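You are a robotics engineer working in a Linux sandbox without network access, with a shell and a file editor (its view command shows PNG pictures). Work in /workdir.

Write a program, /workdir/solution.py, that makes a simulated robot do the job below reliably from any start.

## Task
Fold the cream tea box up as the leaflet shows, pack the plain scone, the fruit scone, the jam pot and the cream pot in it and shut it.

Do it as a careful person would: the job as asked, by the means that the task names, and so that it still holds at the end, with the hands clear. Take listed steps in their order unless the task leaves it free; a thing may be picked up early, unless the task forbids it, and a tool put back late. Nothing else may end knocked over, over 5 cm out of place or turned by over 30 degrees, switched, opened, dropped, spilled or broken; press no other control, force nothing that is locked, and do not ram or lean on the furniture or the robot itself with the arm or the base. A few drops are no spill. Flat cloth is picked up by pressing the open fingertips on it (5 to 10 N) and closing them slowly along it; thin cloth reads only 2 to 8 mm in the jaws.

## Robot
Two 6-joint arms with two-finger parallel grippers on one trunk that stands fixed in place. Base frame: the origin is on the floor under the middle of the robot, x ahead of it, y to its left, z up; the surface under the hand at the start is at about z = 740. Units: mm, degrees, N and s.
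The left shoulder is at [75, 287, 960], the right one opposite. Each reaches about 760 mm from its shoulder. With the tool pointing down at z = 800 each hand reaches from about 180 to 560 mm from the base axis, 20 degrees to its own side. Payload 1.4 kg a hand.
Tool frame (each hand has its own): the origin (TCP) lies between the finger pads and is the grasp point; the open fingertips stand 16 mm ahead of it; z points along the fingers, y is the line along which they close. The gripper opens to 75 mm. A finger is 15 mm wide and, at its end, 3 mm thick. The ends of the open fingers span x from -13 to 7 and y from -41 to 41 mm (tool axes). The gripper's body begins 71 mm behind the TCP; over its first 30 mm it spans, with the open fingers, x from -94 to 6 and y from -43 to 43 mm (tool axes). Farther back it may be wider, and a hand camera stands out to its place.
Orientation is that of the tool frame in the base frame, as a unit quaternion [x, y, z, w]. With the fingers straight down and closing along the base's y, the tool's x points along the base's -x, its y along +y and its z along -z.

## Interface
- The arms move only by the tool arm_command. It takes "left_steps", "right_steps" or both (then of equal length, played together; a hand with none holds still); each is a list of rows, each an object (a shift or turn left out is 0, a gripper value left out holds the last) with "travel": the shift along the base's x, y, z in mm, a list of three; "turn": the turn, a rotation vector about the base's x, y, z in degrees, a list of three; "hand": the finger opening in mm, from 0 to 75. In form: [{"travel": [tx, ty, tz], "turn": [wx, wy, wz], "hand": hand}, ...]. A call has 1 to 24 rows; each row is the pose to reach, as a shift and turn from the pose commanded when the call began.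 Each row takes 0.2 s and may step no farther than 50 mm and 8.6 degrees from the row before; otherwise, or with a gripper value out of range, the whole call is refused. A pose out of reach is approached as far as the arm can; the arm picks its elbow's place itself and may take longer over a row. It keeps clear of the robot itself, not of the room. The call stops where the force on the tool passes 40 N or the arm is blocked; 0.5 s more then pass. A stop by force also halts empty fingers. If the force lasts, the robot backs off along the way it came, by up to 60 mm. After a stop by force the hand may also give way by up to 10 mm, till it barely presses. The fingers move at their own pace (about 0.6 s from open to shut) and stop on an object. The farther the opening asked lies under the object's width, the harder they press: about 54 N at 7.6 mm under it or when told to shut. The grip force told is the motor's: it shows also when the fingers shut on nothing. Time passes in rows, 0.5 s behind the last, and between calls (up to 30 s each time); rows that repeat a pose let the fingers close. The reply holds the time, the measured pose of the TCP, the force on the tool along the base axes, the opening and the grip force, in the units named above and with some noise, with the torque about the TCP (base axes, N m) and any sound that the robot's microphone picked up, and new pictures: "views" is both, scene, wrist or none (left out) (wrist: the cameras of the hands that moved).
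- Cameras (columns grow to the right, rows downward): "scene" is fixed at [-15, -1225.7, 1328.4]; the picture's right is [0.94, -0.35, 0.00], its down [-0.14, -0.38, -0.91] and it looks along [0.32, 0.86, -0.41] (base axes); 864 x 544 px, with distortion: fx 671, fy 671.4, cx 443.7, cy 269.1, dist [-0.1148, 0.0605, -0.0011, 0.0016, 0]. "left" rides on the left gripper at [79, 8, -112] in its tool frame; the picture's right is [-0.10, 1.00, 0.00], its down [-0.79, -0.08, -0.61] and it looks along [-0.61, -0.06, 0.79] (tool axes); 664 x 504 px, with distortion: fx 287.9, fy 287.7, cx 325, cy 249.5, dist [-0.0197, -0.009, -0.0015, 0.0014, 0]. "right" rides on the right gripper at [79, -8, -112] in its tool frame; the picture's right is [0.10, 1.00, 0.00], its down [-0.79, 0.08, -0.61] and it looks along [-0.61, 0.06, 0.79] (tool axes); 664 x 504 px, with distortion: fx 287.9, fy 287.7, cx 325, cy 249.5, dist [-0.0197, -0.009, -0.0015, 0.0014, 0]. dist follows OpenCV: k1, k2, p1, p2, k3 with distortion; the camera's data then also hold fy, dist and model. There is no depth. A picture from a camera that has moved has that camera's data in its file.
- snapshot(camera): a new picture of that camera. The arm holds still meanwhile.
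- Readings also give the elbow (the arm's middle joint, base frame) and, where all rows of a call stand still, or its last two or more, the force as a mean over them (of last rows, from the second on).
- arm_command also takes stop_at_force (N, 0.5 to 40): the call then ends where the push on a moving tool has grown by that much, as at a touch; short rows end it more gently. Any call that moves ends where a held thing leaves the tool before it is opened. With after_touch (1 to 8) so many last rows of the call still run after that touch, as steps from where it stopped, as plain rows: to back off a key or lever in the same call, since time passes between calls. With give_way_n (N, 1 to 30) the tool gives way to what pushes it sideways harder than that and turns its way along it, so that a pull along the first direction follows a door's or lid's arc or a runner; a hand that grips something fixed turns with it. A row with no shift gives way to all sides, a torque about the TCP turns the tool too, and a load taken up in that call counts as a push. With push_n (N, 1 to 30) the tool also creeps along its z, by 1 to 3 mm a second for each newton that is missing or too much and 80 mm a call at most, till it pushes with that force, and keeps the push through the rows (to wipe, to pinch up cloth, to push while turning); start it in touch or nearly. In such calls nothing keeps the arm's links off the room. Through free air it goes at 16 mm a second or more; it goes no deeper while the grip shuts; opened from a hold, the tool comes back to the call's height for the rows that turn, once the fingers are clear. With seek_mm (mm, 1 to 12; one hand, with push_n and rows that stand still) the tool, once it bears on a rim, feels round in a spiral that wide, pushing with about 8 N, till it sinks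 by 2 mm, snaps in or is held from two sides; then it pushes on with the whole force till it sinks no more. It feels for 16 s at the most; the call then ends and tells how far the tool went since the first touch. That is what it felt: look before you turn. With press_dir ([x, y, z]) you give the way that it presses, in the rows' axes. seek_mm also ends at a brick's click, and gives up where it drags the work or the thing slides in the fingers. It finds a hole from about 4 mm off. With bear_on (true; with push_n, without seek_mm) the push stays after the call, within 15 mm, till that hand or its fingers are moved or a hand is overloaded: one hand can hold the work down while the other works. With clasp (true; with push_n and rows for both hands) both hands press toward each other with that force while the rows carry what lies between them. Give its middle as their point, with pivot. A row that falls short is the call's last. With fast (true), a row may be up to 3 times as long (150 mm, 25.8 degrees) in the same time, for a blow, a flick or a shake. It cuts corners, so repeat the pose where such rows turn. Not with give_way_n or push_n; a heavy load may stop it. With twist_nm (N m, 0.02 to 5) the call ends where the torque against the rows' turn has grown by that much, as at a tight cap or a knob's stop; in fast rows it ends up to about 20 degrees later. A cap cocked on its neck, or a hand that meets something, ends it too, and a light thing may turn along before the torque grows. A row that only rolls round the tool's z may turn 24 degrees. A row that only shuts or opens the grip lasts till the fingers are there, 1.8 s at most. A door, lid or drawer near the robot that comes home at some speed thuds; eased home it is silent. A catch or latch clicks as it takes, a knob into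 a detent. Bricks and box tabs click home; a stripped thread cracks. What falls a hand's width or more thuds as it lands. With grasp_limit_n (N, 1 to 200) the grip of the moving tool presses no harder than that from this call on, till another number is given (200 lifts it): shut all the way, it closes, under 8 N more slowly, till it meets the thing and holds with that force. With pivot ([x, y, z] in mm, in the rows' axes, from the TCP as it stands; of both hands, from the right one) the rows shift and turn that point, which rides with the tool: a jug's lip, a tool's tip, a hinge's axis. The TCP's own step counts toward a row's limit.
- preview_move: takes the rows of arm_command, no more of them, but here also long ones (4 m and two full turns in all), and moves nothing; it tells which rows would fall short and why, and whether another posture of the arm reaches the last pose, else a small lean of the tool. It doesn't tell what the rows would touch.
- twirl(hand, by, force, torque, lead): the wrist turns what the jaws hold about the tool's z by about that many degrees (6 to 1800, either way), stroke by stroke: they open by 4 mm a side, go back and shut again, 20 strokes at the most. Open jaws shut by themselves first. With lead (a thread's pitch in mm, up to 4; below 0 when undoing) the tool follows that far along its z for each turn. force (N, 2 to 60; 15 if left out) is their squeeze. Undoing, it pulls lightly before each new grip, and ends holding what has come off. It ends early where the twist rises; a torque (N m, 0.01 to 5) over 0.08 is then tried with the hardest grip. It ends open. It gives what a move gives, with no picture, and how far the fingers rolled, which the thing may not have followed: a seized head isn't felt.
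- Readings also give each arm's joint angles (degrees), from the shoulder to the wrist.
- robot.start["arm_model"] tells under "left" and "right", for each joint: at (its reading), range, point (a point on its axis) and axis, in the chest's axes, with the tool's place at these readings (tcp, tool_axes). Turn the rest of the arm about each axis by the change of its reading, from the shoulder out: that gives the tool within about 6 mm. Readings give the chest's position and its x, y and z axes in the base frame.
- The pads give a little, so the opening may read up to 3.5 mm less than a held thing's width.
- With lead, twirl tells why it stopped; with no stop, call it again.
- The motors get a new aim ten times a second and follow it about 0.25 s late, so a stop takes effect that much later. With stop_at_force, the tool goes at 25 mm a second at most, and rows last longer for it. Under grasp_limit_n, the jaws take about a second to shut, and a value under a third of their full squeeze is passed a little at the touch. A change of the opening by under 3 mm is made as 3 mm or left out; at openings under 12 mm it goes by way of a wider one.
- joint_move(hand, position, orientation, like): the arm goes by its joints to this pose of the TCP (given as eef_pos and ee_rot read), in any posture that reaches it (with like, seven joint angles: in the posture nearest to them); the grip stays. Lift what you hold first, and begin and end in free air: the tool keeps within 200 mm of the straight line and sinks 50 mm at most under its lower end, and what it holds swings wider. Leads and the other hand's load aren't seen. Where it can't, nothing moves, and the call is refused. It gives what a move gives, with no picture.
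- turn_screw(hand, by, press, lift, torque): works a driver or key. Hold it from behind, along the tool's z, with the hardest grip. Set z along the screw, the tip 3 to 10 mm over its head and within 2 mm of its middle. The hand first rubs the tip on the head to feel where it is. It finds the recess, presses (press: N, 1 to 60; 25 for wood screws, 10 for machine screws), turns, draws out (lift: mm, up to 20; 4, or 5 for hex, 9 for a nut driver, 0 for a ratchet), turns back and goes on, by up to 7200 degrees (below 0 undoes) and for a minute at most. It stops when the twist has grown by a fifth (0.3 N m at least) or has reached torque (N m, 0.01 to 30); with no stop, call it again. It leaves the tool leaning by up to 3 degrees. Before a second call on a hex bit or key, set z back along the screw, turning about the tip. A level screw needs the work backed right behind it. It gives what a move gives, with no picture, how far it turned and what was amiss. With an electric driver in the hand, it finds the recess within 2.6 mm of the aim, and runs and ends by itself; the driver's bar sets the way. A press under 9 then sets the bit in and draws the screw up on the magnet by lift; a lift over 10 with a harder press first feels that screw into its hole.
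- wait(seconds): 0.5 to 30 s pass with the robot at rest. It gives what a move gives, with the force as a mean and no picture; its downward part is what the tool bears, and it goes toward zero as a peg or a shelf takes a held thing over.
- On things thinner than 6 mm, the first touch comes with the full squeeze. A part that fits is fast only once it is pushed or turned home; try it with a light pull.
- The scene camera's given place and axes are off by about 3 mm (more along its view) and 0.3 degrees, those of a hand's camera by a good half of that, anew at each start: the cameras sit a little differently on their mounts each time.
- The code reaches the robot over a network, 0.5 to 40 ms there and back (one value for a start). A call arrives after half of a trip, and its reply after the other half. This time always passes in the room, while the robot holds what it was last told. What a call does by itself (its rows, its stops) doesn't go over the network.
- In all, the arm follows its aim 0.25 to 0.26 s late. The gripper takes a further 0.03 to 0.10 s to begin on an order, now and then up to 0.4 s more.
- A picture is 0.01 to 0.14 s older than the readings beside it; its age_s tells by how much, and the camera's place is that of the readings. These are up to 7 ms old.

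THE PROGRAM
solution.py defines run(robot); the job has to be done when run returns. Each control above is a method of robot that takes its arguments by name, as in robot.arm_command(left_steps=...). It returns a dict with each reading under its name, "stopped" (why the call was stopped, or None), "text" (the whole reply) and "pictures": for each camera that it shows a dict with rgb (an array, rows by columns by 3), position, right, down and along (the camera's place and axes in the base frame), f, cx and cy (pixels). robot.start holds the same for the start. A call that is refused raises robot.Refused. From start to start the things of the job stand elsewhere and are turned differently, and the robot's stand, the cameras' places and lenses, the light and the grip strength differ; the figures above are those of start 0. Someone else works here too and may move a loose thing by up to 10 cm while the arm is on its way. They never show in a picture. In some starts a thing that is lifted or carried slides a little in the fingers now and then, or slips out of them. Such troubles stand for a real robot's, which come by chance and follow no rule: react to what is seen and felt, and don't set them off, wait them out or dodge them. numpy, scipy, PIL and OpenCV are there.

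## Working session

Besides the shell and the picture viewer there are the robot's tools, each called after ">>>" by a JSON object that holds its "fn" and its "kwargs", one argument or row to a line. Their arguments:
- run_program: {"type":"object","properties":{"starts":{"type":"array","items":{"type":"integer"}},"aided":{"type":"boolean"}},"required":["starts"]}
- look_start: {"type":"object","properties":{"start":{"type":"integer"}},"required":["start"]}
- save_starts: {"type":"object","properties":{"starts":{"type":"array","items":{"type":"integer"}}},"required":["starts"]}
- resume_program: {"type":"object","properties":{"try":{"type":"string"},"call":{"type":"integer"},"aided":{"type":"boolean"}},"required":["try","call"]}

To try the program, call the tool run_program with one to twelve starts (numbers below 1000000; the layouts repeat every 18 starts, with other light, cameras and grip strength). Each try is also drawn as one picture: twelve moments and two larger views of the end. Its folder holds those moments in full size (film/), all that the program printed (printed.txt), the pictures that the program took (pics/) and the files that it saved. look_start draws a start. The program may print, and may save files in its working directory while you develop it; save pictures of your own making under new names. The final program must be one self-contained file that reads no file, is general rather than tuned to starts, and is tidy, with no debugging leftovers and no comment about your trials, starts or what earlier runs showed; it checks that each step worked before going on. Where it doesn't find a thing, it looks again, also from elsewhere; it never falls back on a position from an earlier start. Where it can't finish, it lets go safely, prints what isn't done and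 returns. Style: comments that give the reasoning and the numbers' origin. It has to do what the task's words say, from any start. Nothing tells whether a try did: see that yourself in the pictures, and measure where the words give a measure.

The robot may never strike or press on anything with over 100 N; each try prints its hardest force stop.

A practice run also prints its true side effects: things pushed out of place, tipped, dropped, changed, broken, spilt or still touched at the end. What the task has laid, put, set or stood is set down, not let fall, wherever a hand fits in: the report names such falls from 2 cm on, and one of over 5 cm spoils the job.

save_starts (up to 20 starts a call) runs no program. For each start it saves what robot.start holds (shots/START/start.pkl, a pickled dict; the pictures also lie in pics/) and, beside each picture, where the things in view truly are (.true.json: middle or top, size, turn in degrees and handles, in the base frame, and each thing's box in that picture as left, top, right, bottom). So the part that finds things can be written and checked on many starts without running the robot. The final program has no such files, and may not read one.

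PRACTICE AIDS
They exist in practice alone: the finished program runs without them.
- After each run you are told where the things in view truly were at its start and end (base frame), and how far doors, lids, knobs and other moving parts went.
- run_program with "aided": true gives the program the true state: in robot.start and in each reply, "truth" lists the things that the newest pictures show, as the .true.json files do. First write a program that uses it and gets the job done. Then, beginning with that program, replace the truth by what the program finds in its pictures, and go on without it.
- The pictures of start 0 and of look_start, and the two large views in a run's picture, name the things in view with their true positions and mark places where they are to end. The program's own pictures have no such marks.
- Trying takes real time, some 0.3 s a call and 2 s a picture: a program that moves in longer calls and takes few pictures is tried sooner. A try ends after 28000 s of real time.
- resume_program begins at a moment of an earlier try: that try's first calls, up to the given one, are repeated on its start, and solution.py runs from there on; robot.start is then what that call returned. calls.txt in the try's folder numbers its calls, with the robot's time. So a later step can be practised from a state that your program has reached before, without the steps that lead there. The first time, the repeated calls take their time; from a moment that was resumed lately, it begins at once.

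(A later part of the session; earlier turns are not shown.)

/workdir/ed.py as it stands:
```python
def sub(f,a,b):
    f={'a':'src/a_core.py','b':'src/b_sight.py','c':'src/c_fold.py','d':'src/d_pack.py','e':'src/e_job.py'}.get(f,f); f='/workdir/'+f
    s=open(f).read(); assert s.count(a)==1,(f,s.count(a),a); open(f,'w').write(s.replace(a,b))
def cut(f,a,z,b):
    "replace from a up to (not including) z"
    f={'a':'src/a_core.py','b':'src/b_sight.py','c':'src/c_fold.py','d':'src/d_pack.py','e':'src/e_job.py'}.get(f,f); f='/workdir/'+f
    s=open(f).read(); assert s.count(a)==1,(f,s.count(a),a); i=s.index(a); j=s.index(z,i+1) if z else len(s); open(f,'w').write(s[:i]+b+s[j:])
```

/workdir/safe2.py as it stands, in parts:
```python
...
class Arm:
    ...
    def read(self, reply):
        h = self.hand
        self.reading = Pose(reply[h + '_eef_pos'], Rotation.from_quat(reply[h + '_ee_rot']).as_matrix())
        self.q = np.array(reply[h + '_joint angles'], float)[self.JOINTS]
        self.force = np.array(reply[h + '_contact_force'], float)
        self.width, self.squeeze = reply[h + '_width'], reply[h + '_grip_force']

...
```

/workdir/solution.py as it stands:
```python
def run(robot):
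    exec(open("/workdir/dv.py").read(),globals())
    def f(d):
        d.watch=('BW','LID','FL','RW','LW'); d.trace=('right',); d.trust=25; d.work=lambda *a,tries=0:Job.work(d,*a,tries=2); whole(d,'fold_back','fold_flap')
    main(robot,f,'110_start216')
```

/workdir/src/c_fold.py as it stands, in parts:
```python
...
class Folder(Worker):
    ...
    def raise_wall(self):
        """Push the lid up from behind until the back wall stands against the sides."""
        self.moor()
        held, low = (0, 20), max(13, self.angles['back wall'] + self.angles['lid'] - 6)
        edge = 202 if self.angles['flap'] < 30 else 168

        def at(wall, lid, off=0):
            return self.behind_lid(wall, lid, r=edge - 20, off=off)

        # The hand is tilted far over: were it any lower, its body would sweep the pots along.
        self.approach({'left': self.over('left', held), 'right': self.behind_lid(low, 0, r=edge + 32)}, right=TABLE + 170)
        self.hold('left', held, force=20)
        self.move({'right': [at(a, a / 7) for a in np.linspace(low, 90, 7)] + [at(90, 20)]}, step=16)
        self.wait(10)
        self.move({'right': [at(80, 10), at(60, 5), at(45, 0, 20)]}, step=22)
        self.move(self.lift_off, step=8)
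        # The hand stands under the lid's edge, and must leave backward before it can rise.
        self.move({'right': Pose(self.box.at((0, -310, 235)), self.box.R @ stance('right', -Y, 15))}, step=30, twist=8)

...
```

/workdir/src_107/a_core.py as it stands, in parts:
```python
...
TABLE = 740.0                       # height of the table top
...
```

>>> {"fn": "resume_program", "kwargs": {
  "try": "110_start216",
  "call": 243,
  "aided": true
}}

```text
start 216: the program ran to its end; ended at 435 s after 20 calls; force stops 0; side effects: none; picture: runs/111_start216/film.png
truly, at the start (base frame, mm): cream tea box middle [443.0, 8.0, 741.0], turned 176.0 degrees; plain scone middle [447.0, 347.0, 760.0], turned 157.0 degrees; cream tea box inside top [442.0, 6.0, 743.0], turned 176.0 degrees; fruit scone middle [530.0, 312.0, 760.0], turned -163.0 degrees; jam pot middle [465.0, -460.0, 760.0], turned 110.0 degrees; cream pot middle [380.0, -490.0, 759.0], turned 110.0 degrees; cream tea box right front ear middle [344.0, 127.0, 741.0], turned to -0.0 degrees (shut 90.0, open 0.0); cream tea box right side middle [337.0, 15.0, 741.0], turned to 0.0 degrees (shut 90.0, open 0.0); cream tea box front wall middle [450.0, 118.0, 741.0], turned to -0.0 degrees (shut 90.0, open 0.0); cream tea box wall top middle [451.0, 143.0, 741.0], turned to 0.0 degrees (shut 90.0, open 0.0); cream tea box inner wall middle [453.0, 168.0, 741.0], turned to 0.0 degrees (shut 90.0, open 0.0); cream tea box right lid wing middle [333.0, -205.0, 741.0], turned to 0.0 degrees (shut 90.0, open 0.0); cream tea box right back ear middle [330.0, -95.0, 741.0], turned to 0.0 degrees (shut 90.0, open 0.0); cream tea box lid middle [429.0, -208.0, 741.0], turned to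 0.0 degrees (shut 90.0, open 0.0); cream tea box back wall middle [436.0, -103.0, 741.0], turned to -0.0 degrees (shut 90.0, open 0.0); cream tea box left front ear middle [555.0, 114.0, 741.0], turned to -0.0 degrees (shut 90.0, open 0.0)
truly, at the end (base frame, mm): cream tea box middle [393.0, 41.0, 741.0], turned -178.0 degrees; plain scone middle [447.0, 347.0, 760.0], turned 157.0 degrees; cream tea box inside top [393.0, 39.0, 743.0], turned -178.0 degrees; fruit scone middle [530.0, 312.0, 760.0], turned -163.0 degrees; jam pot middle [465.0, -460.0, 760.0], turned 110.0 degrees; cream pot middle [380.0, -490.0, 759.0], turned 110.0 degrees; cream tea box lid middle [400.0, -170.0, 776.0], turned to -1.0 degrees (shut 90.0, open 0.0); cream tea box right lid wing middle [304.0, -176.0, 777.0], turned to 1.2 degrees (shut 90.0, open 0.0); cream tea box wall top middle [390.0, 127.0, 785.0], turned to 88.9 degrees (shut 90.0, open 0.0); cream tea box lid flap middle [403.0, -268.0, 803.0], turned to 0.0 degrees (shut 90.0, open 0.0); cream tea box right side middle [309.0, 38.0, 763.0], turned to 89.5 degrees (shut 90.0, open 0.0); cream tea box right front ear middle [333.0, 125.0, 763.0], turned to 89.5 degrees (shut 90.0, open 0.0); cream tea box inner wall middle [390.0, 123.0, 763.0], turned to 90.1 degrees (shut 90.0, open 0.0); cream tea box front wall middle [390.0, 130.0, 763.0], turned to 89.3 degrees (shut 90.0, open 0.0); cream tea box right back ear middle [336.0, -48.0, 763.0], turned to 86.9 degrees (shut 90.0, open 0.0); cream tea box left side middle [477.0, 44.0, 763.0], turned to 89.0 degrees (shut 90.0, open 0.0)
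truly, parts that move: cream tea box right front ear turns from 90 (shut) to 0 (open) degrees: -0 at the start, -0 to 89.5 on the way, 89.5 at the end; cream tea box right side turns from 90 (shut) to 0 (open) degrees: 0 at the start, 0 to 89.5 on the way, 89.5 at the end; cream tea box front wall turns from 90 (shut) to 0 (open) degrees: -0 at the start, -0 to 89.3 on the way, 89.3 at the end; cream tea box wall top turns from 90 (shut) to 0 (open) degrees: 0 at the start, 0 to 89 on the way, 88.9 at the end; cream tea box inner wall turns from 90 (shut) to 0 (open) degrees: 0 at the start, 0 to 90.1 on the way, 90.1 at the end; cream tea box right lid wing turns from 90 (shut) to 0 (open) degrees: 0 at the start, 0 to 1.2 on the way, 1.2 at the end; cream tea box right back ear turns from 90 (shut) to 0 (open) degrees: 0 at the start, 0 to 87.5 on the way, 86.9 at the end; cream tea box lid turns from 90 (shut) to 0 (open) degrees: 0 at the start, -1 to 0.2 on the way, -1 at the end
FAILED Trouble('could not raise the back wall')
```

```bash
cd /workdir && cut -c1-230 runs/111_start216/log.txt | sed -E 's/ +/ /g; s/tb\[.*//' | grep -v '^ File\|^ ~\|^ self\.\|^ d\.' | head -100
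```

```text
resumed inspect 419.6 419.6
243 420s RAISE_WALL
 ! 244 preview_move ['right hand would fall short: row 3 (row 3: joint 4 at its end (1 is at the shoulder); short by 12.0 mm and 4.0 degrees; another posture of the arm reaches the last pose)']
 ! 245 preview_move ['right hand would fall short: row 4, 5 (row 4: joint 4 at its end (1 is at the shoulder); short by 11.0 mm and 4.0 degrees; another posture of the arm reaches the last pose)']
 ! 246 preview_move ['right hand would fall short: row 4, 5 (row 4: joint 4 at its end (1 is at the shoulder); short by 34.0 mm and 11.0 degrees; another posture of the arm reaches the last pose)']
raise the back wall: no way for the arms
247 421s mv R[ -42. -219.1 121.5] F[0.4 1. 0.3] w74.9 BW=17.2~ LID=-1.0 FL=0.0 RW=1.2 LW=1.1? 
248 422s mv R[ -42.5 -219.3 124. ] F[-0.5 0.6 -0.4] w74.9 BW=17.2~ LID=-1.0 FL=0.0 RW=1.2 LW=1.1? 
249 424s mv R[ -42.7 -219.3 167.4] F[ 0.5 0.7 -0.8] w74.9 BW=17.2~ LID=-1.0 FL=0.0 RW=1.2 LW=1.1? 
251 426s mv R[ -42. -219.1 121.6] F[-0.4 -0.7 0.6] w74.9 BW=17.2~ LID=-1.0 FL=0.0 RW=1.2 LW=1.1? 
253 426s inspect [87 85] box[390.9 32.5] 0.9 err[-1.5 -3.4] 0.1 RS=90/90 LS=90/89 RFE=90/90 LFE=90/90? RBE=86/87 LBE=94/94? FW=89/89 WT=88/89 IW=91/90 BW=16/17~ LW=4/1?
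253 426s RAISE_WALL
 ! 254 preview_move ['right hand would fall short: row 3 (row 3: joint 4 at its end (1 is at the shoulder); short by 12.0 mm and 4.0 degrees; another posture of the arm reaches the last pose)']
 ! 255 preview_move ['right hand would fall short: row 4, 5 (row 4: joint 4 at its end (1 is at the shoulder); short by 11.0 mm and 4.0 degrees; another posture of the arm reaches the last pose)']
 ! 256 preview_move ['right hand would fall short: row 4, 5 (row 4: joint 4 at its end (1 is at the shoulder); short by 34.0 mm and 11.0 degrees; another posture of the arm reaches the last pose)']
raise the back wall: no way for the arms
257 430s mv R[ -43.9 -219. 120.6] F[ 1.4 -0.7 0. ] w74.9 BW=17.2~ LID=-1.0 FL=0.0 RW=1.2 LW=1.1 
258 431s mv R[ -44.6 -218.8 123.3] F[ 2.3 0.3 -0.5] w74.9 BW=17.2~ LID=-1.0 FL=0.0 RW=1.2 LW=1.1 
259 433s mv R[ -46.3 -218.8 166.5] F[ 0.6 -0.1 -0.6] w74.9 BW=17.2~ LID=-1.0 FL=0.0 RW=1.2 LW=1.1 
261 435s mv R[ -43.6 -220.1 122.1] F[-1.1 -0.2 -1.2] w74.9 BW=17.2~ LID=-1.0 FL=0.0 RW=1.2 LW=1.1 
263 435s inspect [87 84] box[391. 32.1] 0.9 err[-1.4 -3.8] 0.1
Traceback (most recent call last):
<run_path>.Trouble: could not raise the back wall
```

```bash
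cd /workdir && python3 - <<'E'
exec(open('/workdir/ed.py').read())
sub('c',"r=edge + 32)}, right=TABLE + 170)","r=edge + 32)}, right=TABLE + 130)")
E
cat > tl.sh <<'E'
#!/bin/bash
# ./tl.sh 111_start216 [from [count]] : trace log, compact
cut -c1-230 runs/$1/log.txt | sed -E 's/ +/ /g; s/tb\[.*//; s/\(1 is at the shoulder\)//; s/; another posture.*//' | grep -v '^ File\|^ ~\|^ self\.\|^ d\.\|^ raise\|^Traceback' | tail -n +${2:-1} | head -${3:-100}
E
chmod +x tl.sh
```

```text
(no output)
```

>>> {"fn": "resume_program", "kwargs": {
  "try": "110_start216",
  "call": 243,
  "aided": true
}}

```text
start 216: the program ran to its end; ended at 608 s after 77 calls; force stops 0; side effects: none; picture: runs/112_start216/film.png
truly, at the start (base frame, mm): cream tea box middle [443.0, 8.0, 741.0], turned 176.0 degrees; plain scone middle [447.0, 347.0, 760.0], turned 157.0 degrees; cream tea box inside top [442.0, 6.0, 743.0], turned 176.0 degrees; fruit scone middle [530.0, 312.0, 760.0], turned -163.0 degrees; jam pot middle [465.0, -460.0, 760.0], turned 110.0 degrees; cream pot middle [380.0, -490.0, 759.0], turned 110.0 degrees; cream tea box right front ear middle [344.0, 127.0, 741.0], turned to -0.0 degrees (shut 90.0, open 0.0); cream tea box right side middle [337.0, 15.0, 741.0], turned to 0.0 degrees (shut 90.0, open 0.0); cream tea box front wall middle [450.0, 118.0, 741.0], turned to -0.0 degrees (shut 90.0, open 0.0); cream tea box wall top middle [451.0, 143.0, 741.0], turned to 0.0 degrees (shut 90.0, open 0.0); cream tea box inner wall middle [453.0, 168.0, 741.0], turned to 0.0 degrees (shut 90.0, open 0.0); cream tea box right lid wing middle [333.0, -205.0, 741.0], turned to 0.0 degrees (shut 90.0, open 0.0); cream tea box right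 back ear middle [330.0, -95.0, 741.0], turned to 0.0 degrees (shut 90.0, open 0.0); cream tea box lid middle [429.0, -208.0, 741.0], turned to 0.0 degrees (shut 90.0, open 0.0); cream tea box back wall middle [436.0, -103.0, 741.0], turned to -0.0 degrees (shut 90.0, open 0.0); cream tea box left front ear middle [555.0, 114.0, 741.0], turned to -0.0 degrees (shut 90.0, open 0.0)
truly, at the end (base frame, mm): cream tea box middle [393.0, 38.0, 741.0], turned -178.0 degrees; plain scone middle [447.0, 347.0, 760.0], turned 157.0 degrees; cream tea box inside top [393.0, 37.0, 743.0], turned -178.0 degrees; fruit scone middle [530.0, 312.0, 760.0], turned -163.0 degrees; jam pot middle [465.0, -460.0, 760.0], turned 110.0 degrees; cream pot middle [380.0, -490.0, 759.0], turned 110.0 degrees; cream tea box lid flap middle [400.0, -202.0, 903.0], turned to 55.7 degrees (shut 90.0, open 0.0); cream tea box right lid wing middle [319.0, -137.0, 841.0], turned to 90.0 degrees (shut 90.0, open 0.0); cream tea box lid middle [398.0, -144.0, 827.0], turned to 4.4 degrees (shut 90.0, open 0.0); cream tea box right side middle [309.0, 36.0, 763.0], turned to 89.4 degrees (shut 90.0, open 0.0); cream tea box wall top middle [391.0, 124.0, 785.0], turned to 88.8 degrees (shut 90.0, open 0.0); cream tea box left lid wing middle [477.0, -133.0, 841.0], turned to 90.7 degrees (shut 90.0, open 0.0); cream tea box right back ear middle [336.0, -50.0, 763.0], turned to 87.4 degrees (shut 90.0, open 0.0); cream tea box inner wall middle [391.0, 120.0, 763.0], turned to 90.2 degrees (shut 90.0, open 0.0); cream tea box front wall middle [391.0, 128.0, 763.0], turned to 89.3 degrees (shut 90.0, open 0.0); cream tea box back wall middle [396.0, -67.0, 755.0], turned to 39.7 degrees (shut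 90.0, open 0.0)
truly, parts that move: cream tea box right front ear turns from 90 (shut) to 0 (open) degrees: -0 at the start, -0 to 89.5 on the way, 89.5 at the end; cream tea box right side turns from 90 (shut) to 0 (open) degrees: 0 at the start, 0 to 89.5 on the way, 89.4 at the end; cream tea box front wall turns from 90 (shut) to 0 (open) degrees: -0 at the start, -0 to 89.3 on the way, 89.3 at the end; cream tea box wall top turns from 90 (shut) to 0 (open) degrees: 0 at the start, 0 to 88.9 on the way, 88.8 at the end; cream tea box inner wall turns from 90 (shut) to 0 (open) degrees: 0 at the start, 0 to 90.2 on the way, 90.2 at the end; cream tea box right lid wing turns from 90 (shut) to 0 (open) degrees: 0 at the start, 0 to 151.1 on the way, 90 at the end; cream tea box right back ear turns from 90 (shut) to 0 (open) degrees: 0 at the start, 0 to 87.5 on the way, 87.4 at the end; cream tea box lid turns from 90 (shut) to 0 (open) degrees: 0 at the start, -2.1 to 17.7 on the way, 4.4 at the end
done
```

```bash
cd /workdir && ./tl.sh 112_start216
```

```text
resumed inspect 419.6 419.6
243 420s RAISE_WALL
245 424s mv R[ -1.5 -363.3 51.2] F[-1.6 0.5 1. ] w0.0 BW=16.6 LID=2.2~ FL=0.0 RW=1.2? LW=1.1? 
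247 424s approach [82 80] box[390.8 32. ] 0.9 err[-1.6 -3.8] 0.2 RS=90/90 LS=90/89 RFE=90/90 LFE=90/90? RBE=87/87 LBE=94/94 FW=89/89 WT=88/89 IW=91/90 BW=17/17 LW=4/1?
248 426s mv R[ -2.5 -362.7 52. ] F[-1.6 0. 0.6] w0.0 BW=14.1~ LID=2.2~ FL=0.0 RW=1.2? LW=1.1? 
249 427s mv R[ -2.5 -362.7 52. ] F[-0.8 0.6 0.5] w0.0 BW=14.1~ LID=2.2~ FL=0.0 RW=1.2? LW=1.1? 
251 434s mv R[ -1.1 -32. 213.8] F[-4.3 -3.4 -0.9] w0.0 BW=90.6 LID=17.5 FL=1.3 RW=1.2? LW=1.1? 
 held BW=91 LID=18 F [-1. 0.4 22.6] [-1.6 -1.2 0.7]
253 448s mv R[ -0.1 -269. 141.6] F[ 1.8 0.3 -0.2] w0.0 BW=41.8~ LID=5.7 FL=1.3 RW=1.2? LW=1.1? 
254 449s mv R[ -0.8 -268.6 141.3] F[0.2 0.4 1.3] w0.0 BW=42.7~ LID=5.6 FL=1.3 RW=1.2? LW=1.1? 
255 451s mv R[ 0.3 -307.4 218.7] F[-2.5 -0.7 -2.1] w0.0 BW=39.1~ LID=9.7~ FL=1.3 RW=1.2? LW=1.1? 
257 455s mv R[-101.8 -218.5 234.4] F[-1.4 -0.8 -0.9] w74.9 BW=42.7~ LID=5.6 FL=1.3 RW=1.2 LW=1.1 
259 455s inspect [84 87] box[390.5 32.5] 0.9 err[-1.8 -2.3] 0.2 BW=42/43~ LID=6/6
259 455s BEND near wing -1 154 48
261 464s mv R[-106.2 -240.5 171.9] F[ 1.8 -1.6 0.5] w55.1 BW=42.3 LID=9.7~ FL=1.3 RW=1.2 LW=1.1? 
263 464s approach [75 88] box[391.1 32.2] 1.1 err[-1.2 -2.6] 0.3 LID=5/10~
264 467s mv R[-107.8 -240. 172. ] F[ 1.2 -0.1 1.1] w55.1 BW=39.1~ LID=9.7~ FL=1.3 RW=1.2 LW=1.1? 
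265 467s mv R[-107.8 -240. 171.9] F[ 0.7 -0.5 0.2] w55.1 BW=39.1~ LID=9.7~ FL=1.3 RW=1.2 LW=1.1? 
266 469s mv R[-101. -217.6 133.2] F[ 1.1 -0.6 1.8] w55.1 BW=42.7~ LID=5.6 FL=1.3 RW=1.2 LW=1.1? 
267 472s grip 0/25 R[ -98.2 -217.4 134.6] F[-2.3 -1.4 2.8] w2.6 BW=37.0~ LID=6.0 FL=1.3 RW=44.5 LW=1.1? 
269 481s mv R[ -57.2 -178.8 161.6] F[-1.6 -1.5 2.5] w2.3 BW=45.6~ LID=13.8 FL=-2.3 RW=150.7 LW=1.1? 
 held LID=13 RW=151 F [ 0.6 1.4 24.2] [-0.5 -1.1 1.9]
271 496s mv R[ -79.5 -206.9 146.1] F[ 2. 1.2 -1.3] w2.3 BW=41.9~ LID=2.1 FL=-1.4 RW=92.3 LW=1.1? 
272 497s grip 30/200 R[ -79. -204.1 146.8] F[ 1.1 -0.7 -0.8] w30.4 BW=41.0~ LID=2.8 FL=-1.4 RW=90.0 LW=1.1? 
273 498s mv R[ -77.6 -230.7 200.6] F[-1.8 -0.5 -1.6] w30.4 BW=35.1~ LID=10.4~ FL=-1.4 RW=90.0 LW=1.1? 
274 500s mv R[ -77.2 -230.9 201.3] F[ 0.3 0.5 -0.2] w30.4 BW=43.6~ LID=0.0~ FL=-1.4 RW=90.0 LW=1.1? 
275 501s mv R[ -76.6 -230.8 205.9] F[-0. -0.4 -0.9] w30.4 BW=43.6~ LID=0.0~ FL=-1.4 RW=90.0 LW=1.1? 
277 505s mv R[-103.3 -219. 215.1] F[-1.2 -2. -0.9] w74.9 BW=41.2 LID=2.8 FL=-1.4 RW=90.0 LW=1.1 
279 505s inspect [88 88] box[390.9 31.1] 0.7 err[-1.5 -3.7] -0.1 LID=1/3 RW=92/90
279 505s BEND far wing 1 154 0
281 513s mv R[ 92.6 -253.1 161. ] F[-0.9 -0.5 1.1] w55.1 BW=41.0~ LID=2.8 FL=-1.4 RW=90.0? LW=1.1 
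283 513s approach [77 78] box[391.2 31. ] 0.8 err[-1.2 -3.8] 0.0
284 515s mv R[ 91.5 -253.3 160.9] F[0.2 1.2 0.6] w55.1 BW=41.0~ LID=2.8 FL=-1.4 RW=90.0? LW=1.1 
285 516s mv R[ 91.5 -253.3 160.9] F[-1.2 0.6 0.3] w55.1 BW=41.0~ LID=2.8 FL=-1.4 RW=90.0? LW=1.1 
286 518s mv R[ 100.5 -221.8 130.1] F[-0.6 -0.2 0. ] w55.1 BW=41.0~ LID=2.8 FL=-1.4 RW=90.0? LW=1.1 
287 522s grip 0/25 R[ 100.6 -221.9 128. ] F[ 0.2 -0.7 -0.7] w2.3 BW=40.0~ LID=3.0 FL=-1.4 RW=90.0? LW=2.3 
289 532s mv R[ 64.9 -193.4 158.5] F[-1.7 -1. 3.9] w2.3 BW=43.7~ LID=12.9 FL=-1.4 RW=90.0? LW=151.9 
 held LID=11 LW=152 F [-0.3 2. 21.8] [-0. -0.9 2. ]
291 547s mv R[ 79.8 -216.5 139.1] F[-3.1 0.2 -4.4] w2.3 BW=42.8~ LID=-2.1 FL=-1.4 RW=90.0? LW=93.1 
292 548s grip 30/200 R[ 78.6 -212.1 140.3] F[ 1.4 -0.4 0.2] w30.4 BW=41.0~ LID=2.1 FL=-1.4 RW=90.0? LW=90.7 
293 550s mv R[ 77.6 -244.7 190.9] F[-2. 0.5 -1. ] w30.4 BW=41.7 LID=0.0~ FL=-1.4 RW=90.0? LW=90.7 
294 552s mv R[ 77.6 -244.5 191.1] F[ 0.4 -0. 0.1] w30.4 BW=41.6 LID=10.2~ FL=-1.4 RW=90.0? LW=90.7 
295 553s mv R[ 78. -244.3 195.4] F[-1.9 0.6 -0.9] w30.4 BW=41.8~ LID=2.1 FL=-1.4 RW=90.0? LW=90.7 
297 557s mv R[ -69.3 -219.4 203.9] F[ 0.5 -0.1 0. ] w74.9 BW=41.6 LID=2.1 FL=-1.4 RW=90.0 LW=90.7 
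299 557s inspect [89 86] box[391.3 30.4] 0.8 err[-1.1 -3.4] 0.1 LW=91/91
299 557s BEND flap 1 98
301 566s mv R[ -29.2 -278.3 181. ] F[-1.6 1.4 -0.1] w55.1 BW=41.8~ LID=2.1 FL=-1.4 RW=90.0 LW=90.7? 
303 566s approach [86 47] box[391.2 31.2] 0.8 err[-1.2 -2.7] 0.1 RW=87/90
304 568s mv R[ -28.5 -278.9 181.5] F[-0.8 1.1 1.6] w55.1 BW=41.6 LID=2.1 FL=-1.4 RW=90.0 LW=90.7? 
305 569s mv R[ -28.5 -278.9 181.5] F[-0.6 0.6 0.2] w55.1 BW=41.6 LID=2.1 FL=-1.4 RW=90.0 LW=90.7? 
306 570s mv R[ 2. -256. 159.3] F[-1.7 0.2 -0.4] w55.1 BW=41.8~ LID=2.1 FL=-1.4 RW=90.0 LW=90.7 
307 574s grip 0/25 R[ 2.6 -256.9 158.9] F[-0.8 -0.6 0.1] w2.3 BW=41.8~ LID=2.4 FL=0.0 RW=90.0 LW=90.7 
309 581s mv R[ 4.4 -225. 159.7] F[ 1.3 -2.2 1. ] w2.3 BW=38.1~ LID=6.4 FL=95.1 RW=90.0 LW=90.7 
 held LID=6 FL=96 F [-0.7 1.4 22.4] [ 0.1 -1.7 0.6]
311 595s mv R[ 2.8 -239.1 165. ] F[3.7 3. 0.1] w2.3 BW=40.0~ LID=4.6 FL=58.3 RW=90.0 LW=90.7 
312 596s grip 30/200 R[ 2.3 -239. 164.4] F[ 0.9 1.1 -1.2] w30.4 BW=40.0~ LID=4.6 FL=55.7 RW=90.0 LW=90.7 
313 598s mv R[ -39.5 -229.5 204.5] F[ 0.6 -0.9 -1.8] w30.4 BW=39.7 LID=4.6 FL=55.7 RW=90.0 LW=90.7? 
314 599s mv R[ -39.4 -229.4 204.6] F[-0.2 -0.8 -0.2] w30.4 BW=39.7 LID=4.4 FL=55.7 RW=90.0 LW=90.7? 
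315 600s mv R[ -39.2 -229. 208.7] F[-0.5 -1.1 -1.3] w30.4 BW=39.7 LID=4.4 FL=55.7 RW=90.0 LW=90.7? 
317 604s mv R[-102. -218.6 213.2] F[-1.8 0.7 -1.1] w74.9 BW=39.7 LID=4.4 FL=55.7 RW=90.0 LW=90.7 
319 604s inspect [89 91] box[391.4 29.9] 0.7 err[-1. -3.] -0.1 BW=41/40 FL=55/56 RW=91/90
END box[391.4 29.9] 0.7 err[-1. -3.] -0.1 RS=90/89 LS=90/89 RFE=90/90? LFE=90/90? RBE=87/87 LBE=94/94? FW=89/89 WT=88/89 IW=91/90? BW=41/40 LID=4/4 FL=55/56 RW=91/90 LW=90/91
```

```bash
cd /workdir && cat stub.sh && cat dv.py && wc -l src/*.py && ls runs | tail -20
```

```text
#!/bin/bash
# ./stub.sh "body of f(d)" [state]
printf 'def run(robot):\n    exec(open("/workdir/dv.py").read(),globals())\n    def f(d):\n        %s\n    main(robot,f%s)\n' "$1" "${2:+,'$2'}" > /workdir/solution.py
# development wrapper: logging, comparison with the truth, checkpoints for resume
import sys,pickle,glob,os,copy,time,traceback
for _f in sorted(glob.glob('/workdir/src/*.py')): exec(compile(open(_f).read().replace('\ndef run(','\ndef real_run('),_f,'exec'))
import builtins
if 'MOCK' not in globals():
    _log=open('log.txt','w',buffering=1)
    def print(*a,**k): builtins.print(*a,**dict(k,file=_log))
def main(robot,f,state=None):
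    d=Dev(robot,state)
    try: f(d); builtins.print('done')
    except Exception as e: traceback.print_exc(file=_log); builtins.print('FAILED',repr(e))
np.set_printoptions(suppress=True,linewidth=200,precision=1)
SHORT={'right side':'RS','left side':'LS','right front ear':'RFE','left front ear':'LFE','right back ear':'RBE','left back ear':'LBE','front wall':'FW','wall top':'WT','inner wall':'IW','back wall':'BW','lid':'LID','lid flap':'FL','right lid wing':'RW','left lid wing':'LW'}
MINE={v:k.replace('right','near').replace('left','far').replace('lid ','') for k,v in SHORT.items()}
class Spy:
    "wraps the robot, keeps the truth"
    def __init__(s,robot):
        s.r=robot; s.start=dict(robot.start); s.Refused=robot.Refused; s.T={}; s.n=0; s.fresh=set(); s.see(s.start); s.last=s.start
        if 'arm_model' not in s.start: s.start['arm_model']=pickle.load(open('/workdir/shots/0/start.pkl','rb'))['arm_model']
    def see(s,r):
        if r.get('truth') is not None and 'clock' in r:
            s.fresh={t['name'] for t in r['truth']}; s.T.update({t['name']:t for t in r['truth']}); s.derive()
        s.clock=r.get('clock',getattr(s,'clock',0))
    def derive(s):
        N='cream tea box '; s.extra=set()
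        if N[:-1] not in s.fresh: return
        loc=lambda n,k:s.pose().local(s.T[N+n][k])[1:]-(0,1.3)
        put=lambda n,a:(s.T.setdefault(N+n,{'axis':[-1,0,0]}).update(now=a),s.extra.add(N+n))
        hinge=None
        if N+'lid' in s.fresh: hinge=loc('lid','pivot')
        elif N+'lid flap' in s.fresh:
            v=loc('lid flap','pivot')-(-89,0); L=np.linalg.norm(v)
            lid=np.degrees(np.arccos(np.clip((L*L-43.2**2-168**2)/2/43.2/168,-1,1)))
            if N+'back wall' not in s.fresh: put('back wall',np.degrees(np.arctan2(v[1],-v[0])-np.arcsin(168*np.sin(np.radians(lid))/L))%360)
            put('lid',lid)
        if hinge is not None and N+'back wall' not in s.fresh: put('back wall',np.degrees(np.arctan2(hinge[1],-89-hinge[0])))
    extra=()
    def __getattr__(s,k):
        def f(**kw):
            r=getattr(s.r,k)(**kw); s.n+=1; s.see(r)
            if 'left_eef_pos' in r: s.last=r
            ex=[l for l in r['text'].split('\n') if l and not l.startswith(('left_','right_','chest','clock','every row','left joints','right joints','pic'))]
            if ex and k!='snapshot': print('   !',s.n,k,str(ex)[:200])
            return r
        return f
    def pose(s):
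        b=s.T['cream tea box']; c=b['centre']; yaw=b['yaw']%360-180
        for n,sg in (('cream tea box back wall',-1),('cream tea box front wall',1)):
            if n in s.fresh:
                a=s.T[n]['axis']; yaw=np.clip(np.degrees(np.arctan2(sg*a[1],sg*a[0])),yaw-.5,yaw+.5)
        return Pose((c[0],c[1],740),turn(Z,yaw))
    def angles(s):
        out={}
        for k,v in SHORT.items():
            k='cream tea box '+k
            if k in s.T: out[v]=(s.T[k]['now'],'' if k in s.fresh else '~' if k in s.extra else '?')
        return out
class Dev(Job):
    SAVE=('sight','room','clicks','gauge','notes')
    def __init__(s,robot,state=None):
        Job.__init__(s,Spy(robot)); s.spy=s.robot; s.mock=type(robot).__name__=='Mock'; s.gauge=None; s.shown={}; s.notes={}; s.log=[]; s.dir=os.getcwd()
        if s.mock:
            for a in s.arms.values(): a.fault[:]=0
        if state:
            d=[pickle.load(open(f,'rb')) for f in glob.glob(f'/workdir/runs/{state}/ck_*.pkl')]; d=min(d,key=lambda d:abs(d['clock']-s.spy.clock)); print('resumed',d['tag'],d['clock'],s.spy.clock)
            g=s.sight; g.faults[:]=d['faults']; g.doubt=d['doubt']; g.levers=d['levers']; g.locked=set(d.get('locked',g.locked)); g.box=g.kept=Pose(*d['box']); s.angles.update(d['angles'])
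            s.room=Room.__new__(Room); s.room.__dict__.update(d['room']); s.clicks=d['clicks']; s.gauge=d['gauge'] and Pose(*d['gauge']); s.spy.T={**d['T'],**s.spy.T}; s.spy.n=d['n']; s.notes=d['notes']
            s.__dict__.update(d.get('more',{})); s.berth=Pose(*(d.get('berth') or d['box']))
            for h,a in s.arms.items():
                new=Arm(d['start'],h); a.__dict__.update({k:v for k,v in new.__dict__.items() if k in('home','range','points','axes','tool')}); a.command=Pose(*d['cmd'][h])
            s.spy.start.update(d['start'])
    def state(s):
        g=s.sight; P=lambda p:p and (p.p,p.R)
        return dict(clock=s.spy.clock,n=s.spy.n,faults=g.faults.copy(),doubt=g.doubt.copy(),levers=g.levers,locked=set(g.locked),box=P(g.kept),angles=dict(s.angles),room=s.room and s.room.__dict__,clicks=s.clicks,gauge=P(s.gauge),T=copy.deepcopy(s.spy.T),notes=s.notes,
                    cmd={h:P(a.command) for h,a in s.arms.items()},start={k:v for k,v in s.spy.start.items() if k not in('pictures','truth')},more={k:getattr(s,k) for k in('packed','seen') if hasattr(s,k)},berth=P(s.berth))
    def checkpoint(s,tag):
        if not s.mock: pickle.dump(dict(s.state(),tag=tag),open(f'ck_{s.spy.n:04d}.pkl','wb'))
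    def true_box(s):
        t=s.spy.pose(); return Pose(s.gauge.at(t.p),s.gauge.R@t.R)
    def report(s,full=False):
        out=f'box{s.box.p[:2]} {s.box.yaw:.1f}'; T=s.spy.angles()
        if 'cream tea box' in s.spy.T and not s.mock:
            if s.gauge is None: t=s.spy.pose(); R=s.box.R@t.R.T; s.gauge=Pose(s.box.p-R@t.p,R)
            t=s.true_box(); out+=f' err{t.local(s.box.p)[:2]} {s.box.yaw-t.yaw:.1f}'
        for k,n in MINE.items():
            a=s.angles[n]; t,q=T.get(k,(a,'?')); old=s.shown.get(k,(0,0))
            if abs(a-old[0])>2.5 or abs(t-old[1])>2.5 or (abs(a-t)>4 and q!='?') or (full and abs(a)>2): out+=f' {k}={a:.0f}/{t:.0f}{q}'; s.shown[k]=(a,t)
        return out
    def say(s,tag,*hands,point=TIP):
        print(s.spy.n,f'{s.spy.clock:.0f}s',tag,*[f"{h[0].upper()}{s.box.local(s.arms[h].pose.at(point))} F{s.arms[h].force@s.box.R} w{s.arms[h].width}" for h in hands],
              ' '.join(f'{k}={t:.1f}{q}' for k,(t,q) in s.spy.angles().items() if k in s.watch),('tb'+str(s.box.local(s.true_box().p)[:2])) if s.gauge else '',s.tab() if 'IW' in s.watch else '')
    watch=()
    def shot(s,*cams):
        for c in cams: s.robot.snapshot(camera=c)
    def views(s,cameras=HANDS):
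        pics={c:s.robot.snapshot(camera=c)['pictures'][c] for c in cameras}
        s.entry=dict(s.state(),room=None,pics={c:dict(p,rgb=cv2.imencode('.png',np.asarray(p['rgb']))[1]) for c,p in pics.items()},reply={k:v for k,v in s.spy.last.items() if k not in('pictures','truth')},truth=s.spy.angles(),creases=(),caller=sys._getframe(1).f_code.co_name)
        s.entry['n']=s.spy.n; pickle.dump(s.entry,open(f'look_{s.spy.n:04d}.pkl','wb'))
        return [s.sight.view(c,p) for c,p in pics.items()]
    def survey(s):
        if s.mock:
            s.sight.release(s.spy.pose()); s.room=Room.__new__(Room); s.room.edge=0; s.room.free=np.full((10,10),99.); return
        if s.room: return
        Job.survey(s); print(s.spy.n,'survey',s.report(),'edge',s.room.edge,*[a.fault[16:19] for a in s.arms.values()]); s.checkpoint('survey')
    def look(s,views,creases=(),need=.35):
        if s.mock: return True
        t=time.time(); s.entry.update(need=need,creases=creases,caller=sys._getframe(1).f_code.co_name); pickle.dump(s.entry,open(f'look_{s.spy.n:04d}.pkl','wb'))
        ok=s.sight.update(views,creases,need); sh=copy.deepcopy(s.sight).fit(copy.deepcopy(views),(2,),learn=False)
        print(s.spy.n,f'{s.spy.clock:.0f}s','  ',s.entry['caller'],'' if ok else 'FAILED',np.round(np.array(sh)*100).astype(int),s.report())
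        if s.trust:
            for k,(t,q) in s.spy.angles().items():
                if q!='?' and abs(s.angles[MINE[k]]-t)>s.trust: print('   OVERRIDE',k); s.angles[MINE[k]]=t
        return ok
    trust=0
    def inspect(s,*c): Job.inspect(s,*c); s.checkpoint('inspect')
    def touch(s,*a): z=Job.touch(s,*a); print('   floor',round(z,1)); return z
    def lay(s,*a,**k):
        if not s.mock: Job.lay(s,*a,**k)
    def place(s,hand,spot,R,point=TIP,width=None,force=None):
        p=Job.place(s,hand,spot,R,point,width,force)
        if force is not None: p.nominal=(s.box.tool(spot,R,point,width),s.box.R@force)
        return p
    def move(s,goals,**kw):
        if s.mock:
            for h,g in goals.items():
                g=g[-1] if isinstance(g,list) else g; n=getattr(g,'nominal',None)
                s.spy.r.actual[h]=n and (s.arms[h].as_read(n[0]),-n[1]+3*Z)
        r=Job.move(s,goals,**kw)
        if s.trace: s.say('mv',*s.trace)
        return r
    trace=()
    def grip(s,hand,width,limit=200):
        r=Job.grip(s,hand,width,limit)
        if s.trace: s.say(f'grip {width}/{limit}',*s.trace)
        return r
    def tab(s):
        T=s.spy.angles(); a=np.cumsum([T[k][0] for k in('FW','WT','IW')]); v=lambda a:vec(*cos_sin(a))
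        return 'tab'+str(vec(89,1.35)+43*v(a[0])+6.7*v(a[1])+44.2*v(a[2]))
    def wait(s,seconds):
        Job.wait(s,seconds)
        if seconds>=3 and not s.mock:
            T=s.spy.angles(); print('      held',*[f'{k}={t:.0f}{q}' for k,(t,q) in T.items() if abs(t-s.angles[MINE[k]])>6 and q!='?'],'F',*[a.force@s.box.R for a in s.arms.values()])
    def item(s,name):
        t=s.spy.T.get(name)
        return None if t is None or s.gauge is None else s.gauge.at(t['centre'])
    def slid(s,name,view,width):
        r=Job.slid(s,name,view,width); a=s.arms[FOOD[name].hand]; t=s.spy.T.get(name); t=a.pose.p[2]-21-t['foot_top_z'][0] if t else 99
        if r>5 or abs(r-t)>4: print(s.spy.n,'   slid',round(r),'true',round(t),'w',a.width,width)
        return r
    def glimpse(s,name,hand):
        f,m=Job.glimpse(s,name,hand); t=s.item(name); T=s.spy.T.get(name,{})
        print(s.spy.n,f'{s.spy.clock:.0f}s  see',name[:5],f if f is None else np.round(f),f'{m:.2f}','' if t is None or f is None else f'err{(f-t)[:2]} z{T["foot_top_z"][0]:.0f}','' if name in s.spy.fresh else 'stale',f'TILT{T["tilt"]}' if T.get('tilt',0)>5 else '')
        return f,m
    def bear(s,name,poses,**k):
        try: Job.bear(s,name,poses,**k)
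        finally:
            a=s.arms[FOOD[name].hand]; t=s.item(name)
            if t is None or np.linalg.norm(t-a.pose.p+(0,0,6))>7 or not s.holds(name): print(s.spy.n,'   bear z',round(a.pose.p[2]-740),'w',a.width,None if t is None else np.round(t-a.pose.p),'tilt',s.spy.T.get(name,{}).get('tilt'),'' if name in s.spy.fresh else 'stale')
def _logged(name):
    f=getattr(Job,name)
    def g(s,*a,**k):
        print(s.spy.n,f'{s.spy.clock:.0f}s',name.upper(),*[np.round(x.p[:2]) if isinstance(x,Pose) else round(x) if isinstance(x,float) else x for x in a if not isinstance(x,(tuple,np.ndarray))])
        r=f(s,*a,**k)
        if name=='roll' and s.mock: s.clicks=2
        return r
    setattr(Dev,name,g)
for _n in ('slide','haul','peel','sweep','tip','ears','nudge','roll','seat','bend','raise_wall','shut_lid','carry'):
    if hasattr(Job,_n): _logged(_n)

STEPS=('survey','fold_sides','fold_front','fold_back_ears','fold_back','fold_wings','fold_flap','pack','shut')
def whole(d,first='survey',last='shut'):
    if (first,last)==('survey','shut'): d.perform()
    else:
        for n in STEPS[STEPS.index(first):STEPS.index(last)+1]: getattr(d,n)()
    d.shot('scene'); print('END',d.report(True))
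  330 src/a_core.py
  478 src/b_sight.py
  576 src/c_fold.py
  196 src/d_pack.py
  211 src/e_job.py
 1791 total
102_start212
102_start213
102_start215
103_start215
104_start215
105_start215
106_start215
107_start216
107_start217
107_start218
107_start219
107_start220
107_start221
107_start222
107_start223
108_start216
109_start216
110_start216
111_start216
112_start216
```

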